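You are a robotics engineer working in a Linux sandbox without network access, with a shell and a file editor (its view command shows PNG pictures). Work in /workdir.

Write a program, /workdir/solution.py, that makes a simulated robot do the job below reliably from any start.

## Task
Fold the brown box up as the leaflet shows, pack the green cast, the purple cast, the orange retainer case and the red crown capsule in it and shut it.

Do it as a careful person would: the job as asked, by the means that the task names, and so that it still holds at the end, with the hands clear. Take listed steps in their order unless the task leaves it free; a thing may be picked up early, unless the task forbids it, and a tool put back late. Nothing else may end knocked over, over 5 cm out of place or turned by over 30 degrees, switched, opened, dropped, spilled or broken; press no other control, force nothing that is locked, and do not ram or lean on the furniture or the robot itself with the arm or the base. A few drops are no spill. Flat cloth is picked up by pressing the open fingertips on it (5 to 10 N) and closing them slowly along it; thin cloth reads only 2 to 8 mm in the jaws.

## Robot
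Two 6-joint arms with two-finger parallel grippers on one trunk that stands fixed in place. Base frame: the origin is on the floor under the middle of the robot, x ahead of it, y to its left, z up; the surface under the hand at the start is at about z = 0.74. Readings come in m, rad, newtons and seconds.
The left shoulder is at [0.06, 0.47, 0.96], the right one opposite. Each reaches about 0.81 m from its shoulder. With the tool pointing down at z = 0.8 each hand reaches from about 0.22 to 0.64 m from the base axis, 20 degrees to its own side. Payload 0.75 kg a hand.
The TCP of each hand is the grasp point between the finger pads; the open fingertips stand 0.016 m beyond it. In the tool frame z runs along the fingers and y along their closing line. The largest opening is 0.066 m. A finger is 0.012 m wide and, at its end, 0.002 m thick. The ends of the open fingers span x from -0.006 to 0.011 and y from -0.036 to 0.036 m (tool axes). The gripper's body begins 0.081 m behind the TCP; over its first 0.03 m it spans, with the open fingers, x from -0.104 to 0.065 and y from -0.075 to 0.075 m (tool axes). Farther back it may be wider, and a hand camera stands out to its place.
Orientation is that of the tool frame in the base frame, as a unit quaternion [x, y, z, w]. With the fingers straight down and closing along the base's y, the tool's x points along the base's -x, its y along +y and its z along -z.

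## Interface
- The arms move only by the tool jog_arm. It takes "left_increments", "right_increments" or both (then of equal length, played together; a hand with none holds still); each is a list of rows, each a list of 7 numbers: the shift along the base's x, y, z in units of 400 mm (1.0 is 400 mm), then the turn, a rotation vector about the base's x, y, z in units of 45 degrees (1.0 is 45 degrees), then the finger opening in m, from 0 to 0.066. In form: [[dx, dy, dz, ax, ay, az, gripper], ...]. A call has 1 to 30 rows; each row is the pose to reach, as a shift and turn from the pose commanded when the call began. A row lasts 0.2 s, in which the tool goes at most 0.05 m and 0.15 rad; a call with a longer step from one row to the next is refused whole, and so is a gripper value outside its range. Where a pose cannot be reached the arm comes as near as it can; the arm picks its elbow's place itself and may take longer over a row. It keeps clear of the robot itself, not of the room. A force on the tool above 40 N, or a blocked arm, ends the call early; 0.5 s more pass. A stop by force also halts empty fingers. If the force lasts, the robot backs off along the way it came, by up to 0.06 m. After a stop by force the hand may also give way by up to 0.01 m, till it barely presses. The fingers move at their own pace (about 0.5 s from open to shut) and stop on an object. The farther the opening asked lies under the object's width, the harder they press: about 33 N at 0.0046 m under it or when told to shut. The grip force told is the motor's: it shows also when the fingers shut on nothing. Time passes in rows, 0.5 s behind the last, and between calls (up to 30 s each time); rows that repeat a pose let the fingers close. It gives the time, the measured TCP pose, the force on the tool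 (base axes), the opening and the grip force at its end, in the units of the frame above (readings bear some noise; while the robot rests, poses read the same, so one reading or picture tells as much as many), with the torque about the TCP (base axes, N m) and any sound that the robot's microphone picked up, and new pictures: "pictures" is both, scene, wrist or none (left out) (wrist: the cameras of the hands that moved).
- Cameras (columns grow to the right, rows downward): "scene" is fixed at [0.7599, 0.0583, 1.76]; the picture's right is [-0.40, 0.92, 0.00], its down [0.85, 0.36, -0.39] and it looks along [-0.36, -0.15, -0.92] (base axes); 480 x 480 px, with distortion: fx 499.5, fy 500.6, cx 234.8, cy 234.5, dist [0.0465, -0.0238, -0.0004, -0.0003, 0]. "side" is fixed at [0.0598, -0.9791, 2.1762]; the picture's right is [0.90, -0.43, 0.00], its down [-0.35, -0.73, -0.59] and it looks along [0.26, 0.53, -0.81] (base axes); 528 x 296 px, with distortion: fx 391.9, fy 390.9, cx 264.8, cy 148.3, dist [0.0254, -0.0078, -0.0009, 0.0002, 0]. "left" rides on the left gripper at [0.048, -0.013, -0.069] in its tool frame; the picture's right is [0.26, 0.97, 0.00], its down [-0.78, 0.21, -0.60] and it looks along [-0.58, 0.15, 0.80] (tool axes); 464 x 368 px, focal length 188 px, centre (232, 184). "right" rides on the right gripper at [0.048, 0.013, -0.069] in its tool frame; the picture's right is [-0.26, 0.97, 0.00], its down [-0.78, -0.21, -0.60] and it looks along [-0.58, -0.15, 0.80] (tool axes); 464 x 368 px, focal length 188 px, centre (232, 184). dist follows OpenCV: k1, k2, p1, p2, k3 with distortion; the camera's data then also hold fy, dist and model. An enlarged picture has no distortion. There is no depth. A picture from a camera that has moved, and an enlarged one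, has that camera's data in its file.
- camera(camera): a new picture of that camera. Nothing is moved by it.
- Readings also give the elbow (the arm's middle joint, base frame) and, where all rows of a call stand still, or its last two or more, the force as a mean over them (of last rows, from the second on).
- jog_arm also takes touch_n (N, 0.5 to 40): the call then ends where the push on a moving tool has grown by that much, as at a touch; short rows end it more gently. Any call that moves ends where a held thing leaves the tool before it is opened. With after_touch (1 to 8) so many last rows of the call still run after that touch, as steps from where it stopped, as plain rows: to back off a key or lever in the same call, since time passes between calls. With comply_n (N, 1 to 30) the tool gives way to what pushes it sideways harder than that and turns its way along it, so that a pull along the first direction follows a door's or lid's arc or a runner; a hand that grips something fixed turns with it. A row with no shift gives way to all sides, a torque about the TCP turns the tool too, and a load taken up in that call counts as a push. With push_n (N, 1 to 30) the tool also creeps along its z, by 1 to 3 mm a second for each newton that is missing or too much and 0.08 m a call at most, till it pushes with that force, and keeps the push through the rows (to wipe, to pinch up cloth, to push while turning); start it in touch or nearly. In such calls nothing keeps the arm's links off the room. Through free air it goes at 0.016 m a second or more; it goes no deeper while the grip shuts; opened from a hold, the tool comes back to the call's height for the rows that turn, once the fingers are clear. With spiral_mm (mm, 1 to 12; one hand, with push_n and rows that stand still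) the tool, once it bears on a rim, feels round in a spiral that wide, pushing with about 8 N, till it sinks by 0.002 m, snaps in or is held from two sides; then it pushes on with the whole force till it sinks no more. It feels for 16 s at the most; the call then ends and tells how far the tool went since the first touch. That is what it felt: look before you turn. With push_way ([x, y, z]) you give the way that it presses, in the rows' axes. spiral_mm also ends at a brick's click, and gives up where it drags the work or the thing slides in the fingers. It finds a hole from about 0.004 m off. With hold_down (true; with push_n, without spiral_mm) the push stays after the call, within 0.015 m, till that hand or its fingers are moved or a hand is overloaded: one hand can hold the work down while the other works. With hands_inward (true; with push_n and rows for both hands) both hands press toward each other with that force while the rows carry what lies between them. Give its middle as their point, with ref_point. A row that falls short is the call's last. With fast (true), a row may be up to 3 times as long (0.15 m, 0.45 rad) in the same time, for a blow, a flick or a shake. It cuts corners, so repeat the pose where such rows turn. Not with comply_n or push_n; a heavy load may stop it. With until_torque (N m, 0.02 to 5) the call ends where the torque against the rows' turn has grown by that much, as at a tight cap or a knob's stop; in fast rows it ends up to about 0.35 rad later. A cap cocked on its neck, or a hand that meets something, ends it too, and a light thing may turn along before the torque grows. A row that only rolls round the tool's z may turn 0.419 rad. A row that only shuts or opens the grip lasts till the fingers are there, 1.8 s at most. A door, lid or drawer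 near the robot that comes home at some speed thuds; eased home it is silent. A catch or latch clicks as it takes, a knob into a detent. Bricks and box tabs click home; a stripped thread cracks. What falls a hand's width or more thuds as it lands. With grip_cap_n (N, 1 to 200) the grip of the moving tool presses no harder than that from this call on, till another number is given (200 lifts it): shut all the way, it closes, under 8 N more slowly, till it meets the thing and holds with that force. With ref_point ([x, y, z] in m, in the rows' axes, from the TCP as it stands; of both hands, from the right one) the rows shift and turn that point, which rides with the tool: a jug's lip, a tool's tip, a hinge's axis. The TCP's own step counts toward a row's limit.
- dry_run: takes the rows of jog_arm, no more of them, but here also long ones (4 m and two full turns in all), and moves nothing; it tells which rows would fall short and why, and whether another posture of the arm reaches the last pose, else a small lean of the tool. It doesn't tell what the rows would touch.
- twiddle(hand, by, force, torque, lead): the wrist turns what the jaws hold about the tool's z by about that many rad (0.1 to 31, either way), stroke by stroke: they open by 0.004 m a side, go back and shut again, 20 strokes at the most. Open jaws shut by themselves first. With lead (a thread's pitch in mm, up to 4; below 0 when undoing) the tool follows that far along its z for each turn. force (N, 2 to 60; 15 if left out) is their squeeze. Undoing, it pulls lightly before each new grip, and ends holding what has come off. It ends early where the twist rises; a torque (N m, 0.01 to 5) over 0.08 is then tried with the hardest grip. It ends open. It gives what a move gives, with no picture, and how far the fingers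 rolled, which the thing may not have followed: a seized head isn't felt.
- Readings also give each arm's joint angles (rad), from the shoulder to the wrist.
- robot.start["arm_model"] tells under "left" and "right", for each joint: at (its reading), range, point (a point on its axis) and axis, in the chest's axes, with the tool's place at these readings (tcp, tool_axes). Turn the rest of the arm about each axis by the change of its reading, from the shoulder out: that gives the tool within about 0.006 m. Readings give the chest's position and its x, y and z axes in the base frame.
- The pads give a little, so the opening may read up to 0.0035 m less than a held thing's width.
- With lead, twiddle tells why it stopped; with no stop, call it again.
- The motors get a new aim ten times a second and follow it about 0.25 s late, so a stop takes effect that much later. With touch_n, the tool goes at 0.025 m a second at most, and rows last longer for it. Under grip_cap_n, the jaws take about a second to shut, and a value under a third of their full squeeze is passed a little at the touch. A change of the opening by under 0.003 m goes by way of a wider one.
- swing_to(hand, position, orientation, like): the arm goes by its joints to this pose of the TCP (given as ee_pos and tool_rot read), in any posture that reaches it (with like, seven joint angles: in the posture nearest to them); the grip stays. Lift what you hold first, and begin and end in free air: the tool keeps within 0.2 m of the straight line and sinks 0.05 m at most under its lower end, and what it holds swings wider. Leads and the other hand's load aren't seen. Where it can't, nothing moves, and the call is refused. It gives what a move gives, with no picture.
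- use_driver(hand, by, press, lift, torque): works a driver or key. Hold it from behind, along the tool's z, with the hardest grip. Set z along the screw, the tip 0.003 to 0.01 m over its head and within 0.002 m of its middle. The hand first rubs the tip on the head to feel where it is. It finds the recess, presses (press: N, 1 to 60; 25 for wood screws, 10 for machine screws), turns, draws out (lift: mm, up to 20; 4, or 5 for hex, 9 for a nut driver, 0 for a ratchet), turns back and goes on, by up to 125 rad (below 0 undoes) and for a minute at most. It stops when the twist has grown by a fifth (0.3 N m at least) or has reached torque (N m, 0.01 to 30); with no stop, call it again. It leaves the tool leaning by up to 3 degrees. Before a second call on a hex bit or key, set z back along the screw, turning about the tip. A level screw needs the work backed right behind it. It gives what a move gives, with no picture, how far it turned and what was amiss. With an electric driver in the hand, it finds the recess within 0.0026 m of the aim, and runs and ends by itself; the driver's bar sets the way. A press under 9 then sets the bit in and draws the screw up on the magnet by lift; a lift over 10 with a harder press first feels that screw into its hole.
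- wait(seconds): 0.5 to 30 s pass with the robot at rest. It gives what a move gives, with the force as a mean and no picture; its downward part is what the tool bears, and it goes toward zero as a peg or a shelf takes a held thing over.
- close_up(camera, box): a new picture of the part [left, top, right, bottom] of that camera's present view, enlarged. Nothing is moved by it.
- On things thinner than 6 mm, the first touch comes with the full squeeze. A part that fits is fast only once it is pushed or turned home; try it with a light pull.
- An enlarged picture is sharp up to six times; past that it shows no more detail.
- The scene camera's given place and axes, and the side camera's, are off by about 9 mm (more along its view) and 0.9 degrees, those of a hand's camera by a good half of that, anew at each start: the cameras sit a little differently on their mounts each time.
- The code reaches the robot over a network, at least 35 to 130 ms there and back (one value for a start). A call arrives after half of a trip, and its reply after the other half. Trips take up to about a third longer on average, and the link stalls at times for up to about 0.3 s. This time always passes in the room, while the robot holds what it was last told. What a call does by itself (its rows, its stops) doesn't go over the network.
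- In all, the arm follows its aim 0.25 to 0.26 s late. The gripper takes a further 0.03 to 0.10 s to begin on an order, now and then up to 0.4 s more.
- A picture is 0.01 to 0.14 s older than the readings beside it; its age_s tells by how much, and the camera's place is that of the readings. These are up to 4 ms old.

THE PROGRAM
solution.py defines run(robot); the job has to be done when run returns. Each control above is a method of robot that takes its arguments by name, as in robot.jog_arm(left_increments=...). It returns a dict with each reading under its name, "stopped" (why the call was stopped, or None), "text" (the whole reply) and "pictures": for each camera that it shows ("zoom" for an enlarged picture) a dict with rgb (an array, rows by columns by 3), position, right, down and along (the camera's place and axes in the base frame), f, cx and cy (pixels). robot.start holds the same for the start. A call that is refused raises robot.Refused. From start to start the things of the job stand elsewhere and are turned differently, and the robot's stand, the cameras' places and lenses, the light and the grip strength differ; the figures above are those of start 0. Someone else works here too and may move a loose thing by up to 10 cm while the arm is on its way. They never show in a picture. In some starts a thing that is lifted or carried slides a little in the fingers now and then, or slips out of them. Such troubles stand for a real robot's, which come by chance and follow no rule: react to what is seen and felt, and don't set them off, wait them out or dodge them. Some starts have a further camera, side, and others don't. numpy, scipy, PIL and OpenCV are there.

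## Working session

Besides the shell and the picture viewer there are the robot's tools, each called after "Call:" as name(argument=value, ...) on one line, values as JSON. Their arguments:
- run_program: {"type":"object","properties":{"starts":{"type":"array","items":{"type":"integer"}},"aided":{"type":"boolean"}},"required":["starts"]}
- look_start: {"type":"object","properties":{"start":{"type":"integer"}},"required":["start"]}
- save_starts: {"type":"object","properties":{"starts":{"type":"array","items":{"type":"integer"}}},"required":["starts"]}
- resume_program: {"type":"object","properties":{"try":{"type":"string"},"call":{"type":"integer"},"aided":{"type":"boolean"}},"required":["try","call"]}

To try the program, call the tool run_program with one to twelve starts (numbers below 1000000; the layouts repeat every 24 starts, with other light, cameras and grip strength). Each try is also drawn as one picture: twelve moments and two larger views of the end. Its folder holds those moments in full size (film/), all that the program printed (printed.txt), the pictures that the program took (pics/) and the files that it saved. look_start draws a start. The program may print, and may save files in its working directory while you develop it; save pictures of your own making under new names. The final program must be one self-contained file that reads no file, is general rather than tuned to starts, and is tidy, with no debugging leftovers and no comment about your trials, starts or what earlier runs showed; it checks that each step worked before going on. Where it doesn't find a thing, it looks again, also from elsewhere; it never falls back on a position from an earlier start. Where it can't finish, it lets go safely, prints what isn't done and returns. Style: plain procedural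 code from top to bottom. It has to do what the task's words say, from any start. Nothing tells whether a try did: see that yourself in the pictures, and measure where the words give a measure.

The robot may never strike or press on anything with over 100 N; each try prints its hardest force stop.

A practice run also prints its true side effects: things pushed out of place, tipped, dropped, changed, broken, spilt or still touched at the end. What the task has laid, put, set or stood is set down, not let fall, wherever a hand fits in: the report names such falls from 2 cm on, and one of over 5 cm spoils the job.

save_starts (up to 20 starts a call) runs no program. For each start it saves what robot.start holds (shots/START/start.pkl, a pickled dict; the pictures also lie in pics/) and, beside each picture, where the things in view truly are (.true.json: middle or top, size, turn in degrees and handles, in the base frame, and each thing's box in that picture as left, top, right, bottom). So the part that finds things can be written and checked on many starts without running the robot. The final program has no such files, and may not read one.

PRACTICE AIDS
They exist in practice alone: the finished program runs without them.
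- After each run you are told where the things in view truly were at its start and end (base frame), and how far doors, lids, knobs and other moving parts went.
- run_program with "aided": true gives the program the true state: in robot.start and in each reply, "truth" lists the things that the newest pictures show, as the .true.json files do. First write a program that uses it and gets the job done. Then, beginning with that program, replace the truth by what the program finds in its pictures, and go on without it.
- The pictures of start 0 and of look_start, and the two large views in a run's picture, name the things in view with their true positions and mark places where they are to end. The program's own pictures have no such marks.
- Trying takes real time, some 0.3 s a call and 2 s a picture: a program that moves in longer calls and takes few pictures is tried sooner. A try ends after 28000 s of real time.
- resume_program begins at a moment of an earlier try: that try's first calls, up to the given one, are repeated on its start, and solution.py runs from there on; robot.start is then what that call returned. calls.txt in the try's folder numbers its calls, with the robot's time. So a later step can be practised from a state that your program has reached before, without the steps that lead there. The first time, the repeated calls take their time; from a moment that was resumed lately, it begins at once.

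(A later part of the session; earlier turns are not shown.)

```bash
cd /workdir && cat mk.sh && cat src/a_arm.py
```

```text
#!/bin/bash
# usage: mk.sh exp.py [state.pkl ...]
cd /workdir; e=$1; shift; cat src/*.py dev/dev.py dev/check.py > solution.py
echo "BLOBS=[" >> solution.py; for f in "$@"; do echo "'$(base64 -w0 $f)'," >> solution.py; done; echo "]" >> solution.py
cat $e >> solution.py; python3 -m py_compile solution.py
"""Fold a flat mailer blank into a box, pack four dental items in it and shut it."""
import cv2
import numpy as np
from scipy.optimize import least_squares
from scipy.spatial.transform import Rotation

HANDS = ("left", "right")
OPEN = 0.066
TABLE = 0.74
UP = np.array([0.0, 0.0, 1.0])

# What the program knows at present: the robot, its last reply, both arms and the box.
now = {}


class Trouble(Exception):
    """A step has not worked."""


# ---------------------------------------------------------------- arm geometry
# A pose is (point, axes). The point of a hand is midway between the ends of its fingers.

SHOULDER = {"left": np.array([0.06, 0.47, 0.96]), "right": np.array([0.06, -0.47, 0.96])}
UPPER, CRANK, FORE, WRIST = np.hypot(0.06, 0.3), np.arctan2(0.06, 0.3), 0.3, 0.2
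TIP = np.array([0.003, 0.0, 0.016])
REACH = 0.597
STIFFNESS = np.array([170.0, 170.0, 250.0, 80.0, 80.0, 20.0])
FRICTION = np.array([0.003, 0.020, 0.008, 0.003, 0.004, 0.003])


def rx(degrees):
    c, s = np.cos(np.radians(degrees)), np.sin(np.radians(degrees))
    return np.array([[1, 0, 0], [0, c, -s], [0, s, c]])


def ry(degrees):
    c, s = np.cos(np.radians(degrees)), np.sin(np.radians(degrees))
    return np.array([[c, 0, s], [0, 1, 0], [-s, 0, c]])


def rz(degrees):
    c, s = np.cos(np.radians(degrees)), np.sin(np.radians(degrees))
    return np.array([[c, -s, 0], [s, c, 0], [0, 0, 1]])


def turn(vector):
    return Rotation.from_rotvec(vector).as_matrix()


def turn_between(first, second):
    return Rotation.from_matrix(second @ first.T).as_rotvec()


def aim(heading, tilt, roll):
    """Tool axes: pointing down, leant by tilt towards heading, closing line turned by roll."""
    return rz(heading) @ ry(-tilt) @ rz(roll - heading) @ np.diag([-1.0, 1.0, -1.0])


def forward(hand, q):
    d = np.degrees(q)
    waist = rz(d[0])
    fore = waist @ ry(d[1] + d[2])
    axes = fore @ rz(d[3]) @ ry(d[4]) @ rz(d[5])
    wrist = SHOULDER[hand] + UPPER * (waist @ ry(d[1]))[:, 2] + FORE * fore[:, 2]
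    return wrist + axes @ (TIP + WRIST * UP), axes


def wrist_offset(hand, pose):
    return pose[0] - pose[1] @ (TIP + WRIST * UP) - SHOULDER[hand]


def inverse(hand, pose):
    w = wrist_offset(hand, pose)
    bend = np.arccos(np.clip((w @ w - UPPER ** 2 - FORE ** 2) / (2 * UPPER * FORE), -1, 0.9995))
    waist = np.arctan2(w[1], w[0])
    lift = np.arctan2(np.hypot(w[0], w[1]), w[2])
    lift -= np.arctan2(FORE * np.sin(bend), UPPER + FORE * np.cos(bend))
    m = (rz(np.degrees(waist)) @ ry(np.degrees(lift + bend))).T @ pose[1]
    return np.array([waist, lift, bend, np.arctan2(m[1, 2], m[0, 2]),
                     np.arccos(np.clip(m[2, 2], -1, 1)), np.arctan2(m[2, 1], -m[2, 0])])


def reachable(hand, pose, margin=0.0):
    q = inverse(hand, pose)
    return (np.linalg.norm(wrist_offset(hand, pose)) < REACH - margin
            and q[1] < 1.39 and q[4] < 2.17 - 5 * margin and abs(q[5]) < 3.0)


def jacobian(hand, q):
    point = forward(hand, q)[0]
    return np.stack([(forward(hand, q + 1e-5 * e)[0] - point) / 1e-5 for e in np.eye(6)], 1)


def sag(hand, q):
    """How far each joint hangs beyond its command."""
    return np.array([0, 0.010 + 0.022 * np.sin(q[1]), 0.007, 0, 0, 0]) + now[hand]["droop"]


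# ---------------------------------------------------------------- motion

def read_pose(hand):
    axes = Rotation.from_quat(now["reply"][hand + "_tool_rot"]).as_matrix()
    return np.array(now["reply"][hand + "_ee_pos"]) + axes @ TIP, axes


def read_joints(hand):
    return inverse(hand, read_pose(hand))


def where(hand):
    """The hand's pose with the calibrated joint offsets taken into account."""
    return forward(hand, read_joints(hand) + now[hand]["offset"])


def between(start, end, step=0.035, count=None):
    spin = turn_between(start[1], end[1])
    length = max(np.linalg.norm(end[0] - start[0]) / step, np.linalg.norm(spin) / min(0.11, 8 * step))
    count = count or max(1, int(np.ceil(length)))
    return [(start[0] + (end[0] - start[0]) * t, turn(spin * t) @ start[1])
            for t in np.arange(1, count + 1) / count]


def through(hand, poses, step=0.035):
    """Rows from where the hand is through the given poses."""
    path, last = [], where(hand)
    for pose in poses:
        path += between(last, pose, step)
        last = pose
    return path


def commands(hand, path, force):
    """Poses to command so that the soft, sticky joints follow the path and exert the force."""
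    arm = now[hand]
    wanted = np.array([read_joints(hand)] + [inverse(hand, pose) - arm["offset"] for pose in path])
    way, anchor, result = np.zeros(6), wanted[0].copy(), []
    for i, q in enumerate(wanted[1:]):
        moved = np.abs(q - anchor) > 0.0015
        way[moved], anchor[moved] = np.sign(q - anchor)[moved], q[moved]
        torque = jacobian(hand, q).T @ force[i]
        drag = np.where(np.abs(torque) > 0.5, np.sign(torque), way) if not way.any() else way
        result.append(forward(hand, q - sag(hand, q) + arm["friction"] * drag + torque / STIFFNESS))
    arm["wanted"], arm["way"] = wanted[-1], way
    return result


def send(orders, grips, **options):
    """Play commanded poses, in as many calls as they need."""
    rows = {hand: [now[hand]["command"]] for hand in orders}
    widths = {hand: [] for hand in orders}
    for i in range(max(map(len, orders.values()))):
        goals = {hand: poses[min(i, len(poses) - 1)] for hand, poses in orders.items()}
        count = 1 + int(max(max(np.linalg.norm(goal[0] - rows[hand][-1][0]) / 0.046,
                                np.linalg.norm(turn_between(rows[hand][-1][1], goal[1])) / 0.14)
                            for hand, goal in goals.items()))
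        for hand, goal in goals.items():
            rows[hand] += between(rows[hand][-1], goal, count=count)
            widths[hand] += [grips[hand][min(i, len(grips[hand]) - 1)]] * count
    for first in range(0, max(map(len, widths.values())), 30):
        arguments = {}
        for hand in orders:
            origin, axes = now[hand]["command"]
            part = list(zip(rows[hand][first + 1:first + 31], widths[hand][first:]))
            arguments[hand + "_increments"] = [
                np.r_[(p - r @ TIP - origin + axes @ TIP) / 0.4,
                      turn_between(axes, r) / (np.pi / 4), width].tolist() for (p, r), width in part]
            now[hand]["command"], now[hand]["grip"] = part[-1]
        now["reply"] = now["robot"].jog_arm(**arguments, **options)
        if now["reply"]["stopped"] or "out of reach" in now["reply"]["text"]:
            for hand in orders:
                now[hand]["command"] = read_pose(hand)
            return False
    return True


def follow(paths, grips=None, forces=None, rest=0, **options):
    """Move one hand or both along paths of poses."""
    orders, widths = {}, {}
    for hand, path in paths.items():
        if not all(reachable(hand, pose, -0.004) for pose in path):
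            raise Trouble("a pose is out of the %s hand's reach" % hand)
        force = np.broadcast_to((forces or {}).get(hand, np.zeros(3)), (len(path), 3))
        orders[hand] = commands(hand, path, force)
        orders[hand] += orders[hand][-1:] * rest
        widths[hand] = np.atleast_1d((grips or {}).get(hand, now[hand]["grip"])).tolist()
    return send(orders, widths, **options)


def move(hand, poses, step=0.035, grip=None, force=None, **options):
    return follow({hand: through(hand, poses, step)}, None if grip is None else {hand: grip},
                  None if force is None else {hand: force}, **options)


def swing(hand, pose):
    """Go by the joints to a pose in free air; this also makes the commanded pose known."""
    q = inverse(hand, pose)
    like = np.r_[q[0], q[1] - CRANK, 0, q[2] + CRANK, q[3:]]
    like[[0, 4, 6]] *= 1 if hand == "right" else -1
    now["reply"] = now["robot"].swing_to(
        hand=hand, position=(pose[0] - pose[1] @ TIP).tolist(),
        orientation=Rotation.from_matrix(pose[1]).as_quat().tolist(), like=like.tolist())
    now[hand]["command"] = pose


def park_pose(hand):
    side = 1 if hand == "left" else -1
    return np.array([0.27, 0.42 * side, 0.98]), aim(0, 0, 0)


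def begin(robot):
    now.update(robot=robot, reply=robot.start)
    for hand in HANDS:
        now[hand] = {"offset": np.zeros(6), "mount": np.zeros(6), "droop": np.zeros(6),
                     "friction": FRICTION.copy(), "command": read_pose(hand),
                     "grip": float(np.clip(robot.start[hand + "_gripper_width"], 0, OPEN))}
```

```bash
cd /workdir && cat src/b_box.py src/c_see.py
```

```text
# ---------------------------------------------------------------- the box
# Box axes: x across the base, y from the front wall to the lid, z up from the table.
# The near side is at -x and the far side at +x. Angles are 0 when flat and 90 when shut.

CARD = 0.003
PANELS = {}
SIDES = {-1: "near", 1: "far"}


def add_panel(name, parent, pivot, axis, corners):
    """A convex piece of card; pivot and corners are millimetres on the flat blank."""
    corners = cv2.convexHull(np.array(corners, "f4"))[:, 0].astype(float) / 1000
    points, tangents, normals, limits = [], [], [-UP, UP], [0, CARD]
    for a, b in zip(corners, np.roll(corners, -1, 0)):
        length = np.linalg.norm(b - a)
        along = (b - a) / length
        normals.append([along[1], -along[0], 0])
        limits.append(along[1] * a[0] - along[0] * a[1])
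        for s in np.arange(0.003, length - 0.002, 0.004) if length > 0.009 else []:
            points += [[*(a + along * s), 0], [*(a + along * s), CARD]]
            tangents += [[*along, 0]] * 2
    PANELS[name] = {"parent": parent, "pivot": np.r_[np.array(pivot) / 1000, CARD / 2], "axis": np.r_[axis, 0],
                    "corners": corners, "points": np.reshape(points, (-1, 3)),
                    "tangents": np.reshape(tangents, (-1, 3)), "normals": np.array(normals), "limits": np.array(limits)}


def both(corners):
    return corners + [(-x, y) for x, y in corners]


add_panel("base", None, (0, 0), (1, 0), both([(91.5, 81.6), (91.5, -81.6)]))
add_panel("front wall", "base", (0, -81.6), (-1, 0), both([(93, -81.6), (93, -126.5)]))
add_panel("wall top", "front wall", (0, -126.5), (-1, 0), both([(89.2, -126.5), (89.2, -133.3)]))
add_panel("inner wall", "wall top", (0, -133.3), (-1, 0), both([(89.2, -133.3), (86, -177)]))
add_panel("back wall", "base", (0, 81.6), (1, 0), both([(92, 81.6), (92, 126.5)]))
add_panel("lid", "back wall", (0, 126.5), (1, 0), both([(87.8, 126.5), (87.8, 281)]))
add_panel("flap", "lid", (0, 280.3), (1, 0), both([(82.8, 280.3), (70.9, 318.2)]))
for sign, word in SIDES.items():
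    for title, holder, hinge, way, shape in (
            ("side", "base", (91.5, 0), (0, -sign), [(91.5, 79.4), (136.7, 79.4), (136.7, -79.4), (91.5, -79.4)]),
            ("front ear", word + " side", (0, -78.2), (-1, 0),
             [(94.7, -78.2), (135, -78.2), (135, -117.5), (124.9, -137.4), (94.7, -137.4)]),
            ("back ear", word + " side", (0, 78.2), (1, 0),
             [(94.8, 78.2), (135, 78.2), (135, 111.2), (124.9, 131), (94.8, 131)]),
            ("wing", "lid", (86.7, 0), (0, -sign),
             [(86.7, 133), (94.8, 135.4), (102.1, 139.7), (110, 148.3), (117, 159.4), (124.4, 173.8),
              (124.4, 260), (86.7, 275)]),
            ("tab", "inner wall", (0, -177), (-1, 0), [(32.8, -177), (34.6, -180), (66.3, -180), (67.9, -177)])):
        add_panel(word + " " + title, holder, (sign * hinge[0], hinge[1]), way, [(sign * x, y) for x, y in shape])


def box_pose(place=None):
    x, y, yaw = now["box"] if place is None else place
    return np.array([x, y, TABLE]), rz(np.degrees(yaw))


def at(x, y, z):
    """A point given in box axes, in the base frame."""
    origin, axes = box_pose()
    return origin + axes @ np.array([x, y, z])


def panel_poses(place=None, angles=None):
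    """For each panel, the pose that carries its points on the flat blank to where they are."""
    angles = {**now["angles"], **(angles or {})}
    poses = {None: box_pose(place)}
    for name, panel in PANELS.items():
        origin, axes = poses[panel["parent"]]
        bent = axes @ turn(np.radians(angles.get(name, 0)) * panel["axis"])
        poses[name] = origin + (axes - bent) @ panel["pivot"], bent
    del poses[None]
    return poses


def cast_rays(poses, eye, targets):
    """How far along its way to each target a ray meets the box (1 is at the target), and on which face."""
    nearest, faces = np.full(len(targets), np.inf), np.full(len(targets), -1)
    for i, (name, (origin, axes)) in enumerate(poses.items()):
        normals = PANELS[name]["normals"] @ axes.T
        speed = (targets - eye) @ normals.T
        share = (PANELS[name]["limits"] - normals @ (eye - origin)) / np.where(speed == 0, 1e-12, speed)
        entries = np.where(speed < 0, share, 0)
        enter, leave = entries.max(1), np.where(speed >= 0, share, np.inf).min(1)
        hit = (enter < leave) & (enter < nearest)
        nearest[hit], faces[hit] = enter[hit], 16 * i + entries.argmax(1)[hit]
    return nearest, faces


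def edge_points(poses, key="points"):
    """Samples along all edges of all panels, or the edges' directions there."""
    return np.vstack([PANELS[name][key] @ axes.T + origin * (key == "points") for name, (origin, axes) in poses.items()])


# ---------------------------------------------------------------- pictures

def given_pose(picture):
    axes = np.stack([picture["right"], picture["down"], picture["along"]], 1)
    return np.array(picture["position"], float), Rotation.from_matrix(axes).as_matrix()


def take(camera, box=None):
    """A new picture, with what is needed to tell where it was taken from."""
    robot = now["robot"]
    reply = robot.close_up(camera=camera, box=box) if box else robot.camera(camera=camera)
    picture = dict(reply["pictures"]["zoom" if box else camera], camera=camera)
    picture["smooth"] = cv2.GaussianBlur(picture["rgb"].astype("f4"), (0, 0), 0.7)
    if camera in HANDS:
        point, axes = read_pose(camera)
        lens, lens_axes = given_pose(picture)
        nominal = now[camera]["lens"]
        axes = lens_axes @ nominal[1].T
        picture["joints"] = inverse(camera, (lens - axes @ nominal[0], axes))
    return picture


def camera_pose(picture, offset=None, mount=None):
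    """Where the camera truly was, by the calibration."""
    camera = picture["camera"]
    mount = now[camera]["mount"] if mount is None else mount
    if camera not in HANDS:
        point, axes = given_pose(picture)
        return point + mount[:3], turn(mount[3:]) @ axes
    offset = now[camera]["offset"] if offset is None else offset
    point, axes = forward(camera, picture["joints"] + offset)
    lens, lens_axes = now[camera]["lens"]
    return point + axes @ (lens + mount[:3]), axes @ turn(mount[3:]) @ lens_axes


def project(picture, pose, points):
    """Pixels and depths of points."""
    d = (np.atleast_2d(points) - pose[0]) @ pose[1]
    x, y = (d[:, :2] / np.maximum(d[:, 2:], 1e-3)).T
    if picture.get("dist") is not None:
        k = picture["dist"]
        r = np.minimum(x * x + y * y, 1.0)
        gain = 1 + k[0] * r + k[1] * r * r + k[4] * r ** 3
        x, y = (x * gain + 2 * k[2] * x * y + k[3] * (r + 2 * x * x),
                y * gain + 2 * k[3] * x * y + k[2] * (r + 2 * y * y))
    pixels = np.c_[picture["cx"] + picture["f"] * x, picture["cy"] + picture.get("fy", picture["f"]) * y]
    return pixels, d[:, 2]


def colours_at(picture, pixels):
    pixels = np.clip(pixels, -1e4, 1e4).astype("f4")
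    return cv2.remap(picture["smooth"], pixels[..., 0], pixels[..., 1], cv2.INTER_LINEAR)


def from_above(picture, xs, ys, z):
    """The picture as a map of the level z; rows run along x and columns along y."""
    x, y = np.meshgrid(xs, ys, indexing="ij")
    pixels, depth = project(picture, camera_pose(picture), np.c_[x.ravel(), y.ravel(), np.full(x.size, z)])
    pixels[depth < 0.02] = -10
    return colours_at(picture, pixels.reshape(*x.shape, 2))


def redness(colours):
    return np.log((colours[..., 0] + 4) / (colours[..., 2] + 4))


def outline(picture, pose, poses):
    """The edge samples that stand against the background in a picture: numbers, pixels, outward ways."""
    points, tangents = edge_points(poses), edge_points(poses, "tangents")
    height, width = picture["rgb"].shape[:2]
    pixels, depth = project(picture, pose, points)
    numbers = np.nonzero((depth > 0.03) & (pixels > 4).all(1) & (pixels < [width - 5, height - 5]).all(1))[0]
    points, tangents, pixels = points[numbers], tangents[numbers], pixels[numbers]
    aside = np.cross(points - pose[0], tangents)
    aside *= (depth[numbers] / picture["f"] / (np.linalg.norm(aside, axis=1) + 1e-9))[:, None]
    free = [cast_rays(poses, pose[0], points + shift * aside)[1] < 0 for shift in (0.02, -0.02, 5, -5)]
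    good = (free[0] & free[2] & ~free[1]) | (free[1] & free[3] & ~free[0])
    along = project(picture, pose, points + 1e-3 * tangents)[0] - pixels
    across = np.c_[-along[:, 1], along[:, 0]] / (np.linalg.norm(along, axis=1, keepdims=True) + 1e-12)
    across *= np.sign(((project(picture, pose, points + aside)[0] - pixels) * across).sum(1) * (free[0] - 0.5))[:, None]
    return numbers[good], pixels[good], across[good]


def find_edges(picture, pose, poses, reach):
    """Look across the expected outline, reach pixels either way, for the step from card to table."""
    numbers, pixels, across = outline(picture, pose, poses)
    if not len(numbers):
        return numbers, pixels, across
    steps, k = np.arange(-reach - 4, reach + 4.01, 0.5), 8
    line, along = pixels[:, None] + across[:, None] * steps[:, None], across[:, None, ::-1] * [1, -1]
    profile = sum(colours_at(picture, line + shift * along) for shift in (-1, 0, 1)) / 3
    red, blue, bright = redness(profile), profile[..., 2], profile[..., 0]
    valid = (bright[:, :-2 * k] > 45) & (bright[:, 2 * k:] > 70) & (red[:, :-2 * k] - red[:, 2 * k:] > 0.12)
    rise = blue[:, k + 1:1 - k] - blue[:, k - 1:-k - 1]
    best = np.where(valid, rise, 0).argmax(1)
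    rows = np.arange(len(best))
    good = valid[rows, best] & (rise[rows, best] > 4) & (best > 0) & (best < rise.shape[1] - 1)
    best = np.clip(best, 1, rise.shape[1] - 2)
    a, b, c = (rise[rows, best + i] for i in (-1, 0, 1))
    shift = steps[k:-k][best] + 0.5 * np.clip(0.5 * (a - c) / (a - 2 * b + c - 1e-6), -1, 1)
    return numbers[good], (pixels + across * shift[:, None])[good], across[good]


def edge_errors(picture, pose, points, edges):
    numbers, pixels, across = edges
    return ((project(picture, pose, points[numbers])[0] - pixels) * across).sum(1)


def match_blank(picture):
    """Where the flat blank lies as this picture shows it, and how well it matches."""
    cell = 0.004
    xs, ys = np.arange(-0.05, 0.9, cell), np.arange(-0.6, 0.65, cell)
    colours = from_above(picture, xs, ys, TABLE + CARD)
    bright = colours[..., 0] > 0.45 * np.percentile(colours[..., 0], 97)
    table = np.median(redness(colours)[colours[..., 2] > np.percentile(colours[..., 2], 93)])
    brown = (np.clip((redness(colours) - table - 0.15) / 0.15, 0, 1) * bright).astype("f4")
    best, half = (-1, None), 86
    for yaw in np.arange(-180, 180, 3.0):
        shape = np.zeros((2 * half + 1, 2 * half + 1), "f4")
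        for panel in PANELS.values():
            corners = panel["corners"] @ rz(yaw)[:2, :2].T / cell + half
            cv2.fillPoly(shape, [np.round(corners[:, ::-1] * 16).astype("i4")], 1, shift=4)
        weights = 2 * shape - cv2.dilate(shape, np.ones((11, 11)))
        score = cv2.filter2D(brown, -1, weights / shape.sum(), borderType=cv2.BORDER_CONSTANT)
        i, j = np.unravel_index(score.argmax(), score.shape)
        if score[i, j] > best[0]:
            best = (score[i, j], np.array([xs[i], ys[j], np.radians(yaw)]))
    return best


def fingertip_corners(hand):
    """The two corners of the open fingers that the hand's camera sees best, in the tool's axes."""
    return np.array([[0.006, side * 0.033, -0.0015] for side in (-1, 1)])


def find_fingertips(hand):
    """Pixels of the fingertip corners; the background has to be bright."""
    plain, found = take(hand), []
    expected = project(plain, now[hand]["lens"], fingertip_corners(hand))[0]
    for (u, v), inward in zip(expected, (1, -1)):
        picture = take(hand, [int(u - 40), int(v - 32), int(u + 40), int(v + 32)])
        red = picture["smooth"][..., 0]
        dark = red < 0.5 * (np.percentile(red, 8) + np.percentile(red, 70))
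        count, labels, stats, _ = cv2.connectedComponentsWithStats(dark.astype("u1"))
        rows, columns = np.nonzero(labels == 1 + stats[1:, cv2.CC_STAT_AREA].argmax())
        i = np.argmax(inward * (0.8 if (inward > 0) == (hand == "left") else 0.25) * columns - rows)
        ray = np.array([columns[i] - picture["cx"], rows[i] - picture["cy"]]) / picture["f"]
        found.append(ray * plain["f"] + [plain["cx"], plain["cy"]])
    return plain, np.array(found)


def calibrate(pictures, tips, reaches):
    """Fit the blank's place, the joints' offsets and the cameras' mounts to pictures of the flat blank."""
    cameras = sorted({picture["camera"] for picture in pictures})
    spread = np.concatenate([[0.05, 0.05, 0.1]] + [
        [0.02, 0.012, 0.012, 0.05, 0.03, 0.03] + [0.004] * 3 + [0.007] * 3 if camera in HANDS
        else [1e-4] * 6 + [0.008] * 3 + [0.012] * 3 for camera in cameras])
    x = np.concatenate([now["box"]] + [np.r_[now[c]["offset"], now[c]["mount"]] for c in cameras])
    usual = np.r_[now["box"], np.zeros(len(x) - 3)]

    def pose_of(picture, x):
        part = x[3 + 12 * cameras.index(picture["camera"]):]
        return camera_pose(picture, part[:6], part[6:12])

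    def errors(x, edges):
        points = edge_points(panel_poses(x[:3]))
        result = [edge_errors(picture, pose_of(picture, x), points, found) for picture, found in zip(pictures, edges)]
        for hand, (picture, pixels) in tips.items():
            mount, (lens, lens_axes) = x[9 + 12 * cameras.index(hand):], now[hand]["lens"]
            seen = project(picture, (lens + mount[:3], turn(mount[3:6]) @ lens_axes), fingertip_corners(hand))[0]
            result += [(seen - pixels).ravel() / 2] * 40
        return np.concatenate(result + [(x - usual) / spread * 0.3] * 20)

    for reach in reaches:
        edges = [find_edges(picture, pose_of(picture, x), panel_poses(x[:3]), reach) for picture in pictures]
        fit = least_squares(errors, x, loss="cauchy", f_scale=reach / 4, x_scale=spread, args=(edges,), max_nfev=12)
        x = fit.x
    now["box"] = x[:3].copy()
    for i, camera in enumerate(cameras):
        now[camera]["offset"], now[camera]["mount"] = x[3 + 12 * i:9 + 12 * i], x[9 + 12 * i:15 + 12 * i]
    counts = [len(found[0]) for found in edges]
    return [(np.abs(part) < 1.2).sum() for part in np.split(fit.fun, np.cumsum(counts))[:-1]]


def track(pictures, loose=(), reaches=(14, 8, 4, 3)):
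    """Fit the box's place and the angles of the loose panels to pictures; gives the edge samples that agree."""
    cameras = [camera_pose(picture) for picture in pictures]
    x = usual = np.r_[now["box"], [now["angles"].get(name, 0) for name in loose]]
    spread = np.array([0.01, 0.01, 0.05] + [15] * len(loose))

    def errors(x, edges):
        points = edge_points(panel_poses(x[:3], dict(zip(loose, x[3:]))))
        return np.concatenate([edge_errors(picture, pose, points, found)
                               for picture, pose, found in zip(pictures, cameras, edges)] + [(x - usual) / spread])

    for reach in reaches:
        poses = panel_poses(x[:3], dict(zip(loose, x[3:])))
        edges = [find_edges(picture, pose, poses, reach) for picture, pose in zip(pictures, cameras)]
        fit = least_squares(errors, x, loss="cauchy", f_scale=reach / 3, x_scale=spread, args=(edges,), max_nfev=10)
        x = fit.x
    now["box"] = x[:3].copy()
    now["angles"].update(zip(loose, x[3:]))
    owners = np.concatenate([[name] * len(panel["points"]) for name, panel in PANELS.items()])
    owners = owners[np.concatenate([found[0] for found in edges])][np.abs(fit.fun[:-len(x)]) < 1.5]
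    return {name: int((owners == name).sum()) for name in PANELS}


def overview(radius=0.27, middle=(0, 0.07, 0)):
    """An enlarged picture of the box from the scene camera."""
    plain = now["scene"]["picture"]
    pixels, depth = project(plain, camera_pose(plain), at(*middle))
    size = plain["rgb"].shape[1::-1]
    half = int(min(radius * plain["f"] / depth[0], min(size) / 2))
    u, v = np.clip(pixels[0], half, np.array(size) - half).astype(int)
    return take("scene", [int(u - half), int(v - half), int(u + half), int(v + half)])


def prepare_cameras():
    now["angles"] = {}
    now["scene"] = {"offset": np.zeros(6), "mount": np.zeros(6), "picture": dict(now["robot"].start["pictures"]["scene"], camera="scene")}
    for hand in HANDS:
        point, axes = read_pose(hand)
        lens, lens_axes = given_pose(now["robot"].start["pictures"][hand])
        now[hand]["lens"] = axes.T @ (lens - point), axes.T @ lens_axes
```

```bash
cd /workdir && cat src/d_hands.py src/e_job.py
```

```text
# ---------------------------------------------------------------- what the hands do
# Points and tool axes given to these functions are in box axes.

def placed(point, axes):
    return at(*point), box_pose()[1] @ axes


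def in_box(point):
    origin, axes = box_pose()
    return axes.T @ (point - origin)


def raised(pose, height):
    return pose[0] + height * UP, pose[1]


def within_reach(hand, pose):
    """The pose, drawn towards the shoulder if it lies too far."""
    w = wrist_offset(hand, pose)
    return pose[0] - w * max(0, 1 - (REACH - 0.015) / np.linalg.norm(w)), pose[1]


def travel(hand, pose, grip, height=0.09):
    """Go up to a safe height, across, and down to the pose."""
    here = where(hand)
    over = [within_reach(hand, raised(p, max(0, TABLE + height - p[0][2]))) for p in (here, pose)]
    first = through(hand, over[:1], 0.025)
    path = first + between(*over) + between(over[1], pose, 0.025)
    follow({hand: path}, {hand: [now[hand]["grip"]] * len(first) + [grip]})


def press(hand, point, axes, force, height=0.09):
    """Hold the card down with the shut fingers."""
    pose = placed(np.add(point, [0, 0, 0.006 * np.sqrt(1 - axes[2, 2] ** 2)]), axes)
    travel(hand, raised(pose, 0.01), 0.0, height)
    move(hand, [pose], 0.004)
    now[hand]["press"] = force
    follow({hand: [where(hand)] * 3}, forces={hand: np.outer([0.4, 0.7, 1], -force * UP)}, rest=1)


def release(hand, height=0.03):
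    """Take the load off a pressing hand before lifting it, so that the box stays where it is."""
    pose, force = where(hand), now[hand]["press"]
    path = [pose] * 3 + between(pose, raised(pose, height), 0.01)
    shares = np.r_[0.6, 0.3, np.zeros(len(path) - 2)]
    follow({hand: path}, forces={hand: np.outer(shares, -force * UP)})


def park(hand, height=0.09):
    travel(hand, park_pose(hand), OPEN, height)


def slide_box(goal, contacts):
    """Drag the box to a new place with the hands pressing on it."""
    for hand, (point, axes) in contacts.items():
        press(hand, point, axes, 7)
    start = now["box"].copy()
    held = {hand: (in_box(where(hand)[0]), where(hand)[1]) for hand in contacts}
    count = 2 + int(np.abs((goal - start) * [1, 1, 0.15]).max() / 0.008)
    poses = [box_pose(start + (goal - start) * t) for t in np.arange(1, count + 1) / count]
    paths = {hand: [(origin + turned @ point, axes) for origin, turned in poses] for hand, (point, axes) in held.items()}
    for pull in (4, 6, 8, 10):
        forces = {}
        for hand, path in paths.items():
            ways = np.diff([where(hand)[0]] + [point for point, _ in path], axis=0) * [1, 1, 0]
            forces[hand] = pull * ways / (np.linalg.norm(ways, axis=1, keepdims=True) + 1e-4) - 7 * UP
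        follow(paths, forces=forces)
        paths = {hand: between(where(hand), path[-1], 0.005) for hand, path in paths.items()
                 if np.linalg.norm((where(hand)[0] - path[-1][0])[:2]) > 0.004}
        if not paths:
            break
    now["box"] = np.array(goal, float)
    for hand in contacts:
        release(hand)


def fingertip(hand, way):
    """Where the inner corner of the finger on the tool's +y (way 1) or -y (way -1) side is, in box axes."""
    point, axes = where(hand)
    return in_box(point + axes[:, 1] * way * now["reply"][hand + "_gripper_width"] / 2)


def finger_at(point, axes, way, width):
    return placed(point - axes[:, 1] * way * width / 2, axes)


def catch_edge(hand, edge, outward, axes, push):
    """Set the outer finger on the table beside an edge and slide it against the edge, or under it."""
    way = np.sign(axes[:, 1] @ outward)
    travel(hand, finger_at(edge + 0.009 * outward + 0.016 * UP, axes, way, OPEN), OPEN)
    move(hand, [finger_at(edge + 0.008 * outward, axes, way, OPEN)], 0.004, force=-3 * UP)
    start = fingertip(hand, way)
    end = start - outward * ((start - edge) @ outward + 0.001)
    force = -(push + 4) * box_pose()[1] @ outward - 7 * UP
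    move(hand, [finger_at(end, axes, way, OPEN)], 0.003, force=force, rest=1)
    return fingertip(hand, way)


def polar(point, hinge):
    """Angle and radius of a point about a hinge: a point on it, the way at 0 degrees and the way at 90."""
    out, up = (point - hinge[0]) @ hinge[1], (point - hinge[0]) @ hinge[2]
    return (np.degrees(np.arctan2(up, out)) + 60) % 360 - 60, np.hypot(out, up)


def on_arc(hinge, angle, radius):
    return hinge[0] + radius * (np.cos(np.radians(angle)) * hinge[1] + np.sin(np.radians(angle)) * hinge[2])


def sweep(hand, hinge, way, stages):
    """Lead a fingertip round a hinge.

    A stage is the angle, the radius, the tool's axes, and the forces towards the hinge and round it.
    """
    path, forces = [], []
    for (a0, r0, axes0, *f0), (a1, r1, axes1, *f1) in zip(stages, stages[1:]):
        spin = turn_between(axes0, axes1)
        count = 1 + int(max(np.hypot(np.radians(a1 - a0) * r1, r1 - r0) / (0.004 + r1 / 60), np.linalg.norm(spin) / 0.06))
        for t in np.arange(1, count + 1) / count:
            angle, (inward, onward) = a0 + (a1 - a0) * t, np.add(f0, np.subtract(f1, f0) * t)
            path.append(finger_at(on_arc(hinge, angle, r0 + (r1 - r0) * t), turn(spin * t) @ axes0, way, now[hand]["grip"]))
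            forces.append(box_pose()[1] @ (on_arc(hinge, angle + 90, onward) - on_arc(hinge, angle, inward)))
    follow({hand: path}, forces={hand: np.array(forces)})
    return polar(fingertip(hand, way), hinge)


def bend(hand, hinge, way, stages, seconds):
    """Sweep, push on until the last angle is reached, and stay there so that the crease sets."""
    goal, radius, axes, inward, onward = stages[-1]
    angle = sweep(hand, hinge, way, stages)[0]
    for attempt in range(3):
        print("  bend", angle, goal, onward)
        if angle > goal - 2.5:
            break
        onward += min(2.5, 0.7 + 0.2 * (goal - angle))
        angle = sweep(hand, hinge, way, [(angle, radius, axes, inward, onward), (goal, radius, axes, inward, onward)])[0]
    truth(hinge[0], 0.1)
    now["robot"].wait(seconds=seconds)
    return angle


def rock_box(hand, wall, axes, pivot, spin):
    """Pinch a standing wall and tip the box about a crease that the other hand holds down, and back."""
    pose = placed(wall, axes)
    travel(hand, raised(pose, 0.04), 0.03)
    move(hand, [pose], 0.01)
    follow({hand: [where(hand)] * 3}, {hand: 0.0})
    (point, axes), centre, spin = where(hand), at(*pivot), box_pose()[1] @ spin
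    arc = [(centre + turn(spin * t) @ (point - centre), turn(spin * t) @ axes) for t in np.linspace(0, 1, 15)]
    follow({hand: arc[1:]}, forces={hand: 3 * UP})
    print("rocked", now["reply"][hand + "_gripper_width"], now["reply"][hand + "_grip_force"]); truth()
    now["robot"].wait(seconds=4)
    follow({hand: arc[-2:5:-1]})
    follow({hand: [arc[6]] * 3 + between(arc[6], raised(arc[6], 0.05), 0.015)}, {hand: 0.03})


# ---------------------------------------------------------------- the job

# Views of the flat blank for the right hand: place over the base, heading, tilt, roll.
VIEWS = [((0.0, -0.03, 0.21), 50, 12, 60), ((0.0, -0.06, 0.13), 90, 30, 90), ((0.03, -0.09, 0.10), 130, 25, 100),
         ((-0.05, -0.05, 0.12), 10, 35, 60), ((-0.03, -0.08, 0.12), 50, 10, -10), ((0.0, -0.05, 0.14), 80, 35, 170)]
X, Y = np.eye(3)[:2]


def find_table_edge(picture):
    """How far ahead the table begins: the first place behind which all is bright."""
    xs = np.arange(0.14, 0.38, 0.002)
    red = from_above(picture, xs, np.arange(-0.15, 0.3, 0.01), TABLE)[..., 0]
    dark = red < 0.5 * np.percentile(red[-20:], 75)
    dark = cv2.morphologyEx(dark.astype("u1"), cv2.MORPH_OPEN, np.ones((3, 1)))
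    edges = xs[::-1][dark[::-1].argmax(0)]
    edges = edges[edges < 0.35]
    return np.percentile(edges, 85) if len(edges) > 5 else 0.3


def survey():
    """Find the blank and calibrate both arms and all cameras on its outline."""
    for hand in HANDS:
        swing(hand, park_pose(hand))
    plain, tips = take("scene"), {}
    score, now["box"] = match_blank(plain)
    pictures = [overview()]
    for hand, side in (("right", 1), ("left", -1)):
        for i, ((x, y, z), heading, tilt, roll) in enumerate(VIEWS):
            point = at(0, 0.0 if side > 0 else 0.06, 0) + [x, y * side, z]
            move(hand, [within_reach(hand, (point, aim(heading * side, tilt, roll * side)))], grip=OPEN, rest=1)
            pictures.append(take(hand))
            if i == 1:
                tips[hand] = find_fingertips(hand)
        move(hand, [park_pose(hand)])
    print(score, calibrate(pictures, tips, (30, 24, 14, 8, 5, 4)))
    now["edge"] = find_table_edge(plain)


def lean_for(hand, point):
    """Tool axes, in box axes, leaning away from the shoulder as far as the point needs."""
    reach = at(*point) - SHOULDER[hand]
    heading = np.degrees(np.arctan2(reach[1], reach[0]))
    tilt = np.degrees(np.arcsin(np.clip((np.hypot(*reach[:2]) - 0.56) / 0.216, 0.3, 0.7)))
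    return box_pose()[1].T @ aim(heading, tilt, heading)


def look(loose=()):
    return track([overview()], loose, (24, 14, 8, 4, 3))


def place_blank(x, y, yaw):
    goal = np.array([x, y, np.radians(yaw)])
    for attempt in range(3):
        if (np.abs(goal - now["box"]) < [0.006, 0.01, 0.05]).all():
            return
        goal = goal + (goal - now["box"]) * [0.1, 0.1, 0.15]
        points = {"right": (0, -0.11, CARD), "left": (0, 0.17, CARD)}
        slide_box(goal, {hand: (point, lean_for(hand, point)) for hand, point in points.items()})
        for hand in HANDS:
            park(hand)
        look()
        goal = np.array([x, y, np.radians(yaw)])
        print("placed", now["box"], goal)


def crease_far_side():
    """Hold the far side down and lift the opposite edge, so that the far side stays a little raised."""
    spot = (0.112, 0.04, CARD)
    press("right", spot, lean_for("right", spot), 20)
    hinge, axes = (np.array([0.0915, 0.07, 0.0015]), -X, UP), ry(-12) @ aim(0, 0, -90)
    angle, radius = polar(catch_edge("left", np.array([-0.1367, 0.07, 0.001]), -X, axes, 10), hinge)
    sweep("left", hinge, -1, [(angle, radius, axes, 11, 0), (33, radius - 0.002, axes, 11, 3)]); truth()
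    now["robot"].wait(seconds=4)
    sweep("left", hinge, -1, [(33, radius - 0.002, axes, 6, 0), (16, radius, axes, 3, 0), (16, radius + 0.012, axes, 0, 0)])
    release("right")


def fold_side(sign):
    """Get a finger under a side and bend it far past upright, so that it springs back to nearly upright."""
    hand, helper = ("right", "left") if sign > 0 else ("left", "right")
    along = -0.055 if sign > 0 else 0.06
    press(helper, (-0.01 * sign, -0.7 * along, CARD), aim(-90 * sign, 33, -90 * sign - 30), 24)
    lean = 12 + max(0, now["box"][0] - 0.375) * 300 * (sign > 0)
    low, high = (ry(tilt * sign) @ aim(90 * sign, lean, 90 * sign) for tilt in (20, 8))
    hinge = np.array([0.0915 * sign, along, 0.0015]), sign * X, UP
    angle, radius = polar(catch_edge(hand, on_arc(hinge, 0, 0.042), sign * X, low, 6), hinge)
    bend(hand, hinge, -1, [(angle, radius, low, 9, 2), (20, radius, low, 7, 6), (45, radius - 0.002, low, 3, 6),
                           (75, 0.035, high, 0, 5), (135, 0.035, high, 0, 5)], 20)
    sweep(hand, hinge, -1, [(130, 0.035, high, 0, 3), (68, 0.037, high, 0, 0), (62, 0.06, high, 0, 0)])
    release(helper)
    now["angles"][SIDES[sign] + " side"] = 82


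def wall_point(sign, along, height):
    """A point in the middle of a side's thickness, and the turn by which that side leans."""
    lean = ry(sign * (90 - now["angles"][SIDES[sign] + " side"]))
    return np.array([0.0915 * sign, along, 0.0015]) + lean @ UP * height, lean


def crease_near_side():
    """Hold the near side down and tip the box up by the far side."""
    press("left", (-0.112, 0.055, CARD), aim(-90, 20, -90), 20)
    point, lean = wall_point(1, 0.0, 0.02)
    axes = lean @ aim(90, 15 + max(0, now["box"][0] - 0.375) * 250, 90)
    rock_box("right", point, axes, (-0.0915, 0, 0.0015), np.radians(-37) * Y)
    release("left")


def fold_ear(sign, end):
    """Push an ear round into the box; end is -1 at the front and 1 at the back."""
    hand = "right" if end < 0 else "left"
    point, lean = wall_point(sign, 0.0782 * end, 0.022)
    hinge, axes = (point, end * Y, lean @ X * -sign), aim(-90 * end, 10, -90 * end)
    travel(hand, placed(on_arc(hinge, -25, 0.04), axes), 0.0)
    bend(hand, hinge, 0, [(-25, 0.04, axes, 0, 0), (0, 0.04, axes, 0, 1.5), (125, 0.04, axes, 0, 1.5)], 12)
    sweep(hand, hinge, 0, [(125, 0.04, axes, 0, 0), (55, 0.042, axes, 0, 0)])
    now["angles"][SIDES[sign] + (" front ear" if end < 0 else " back ear")] = 80
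```

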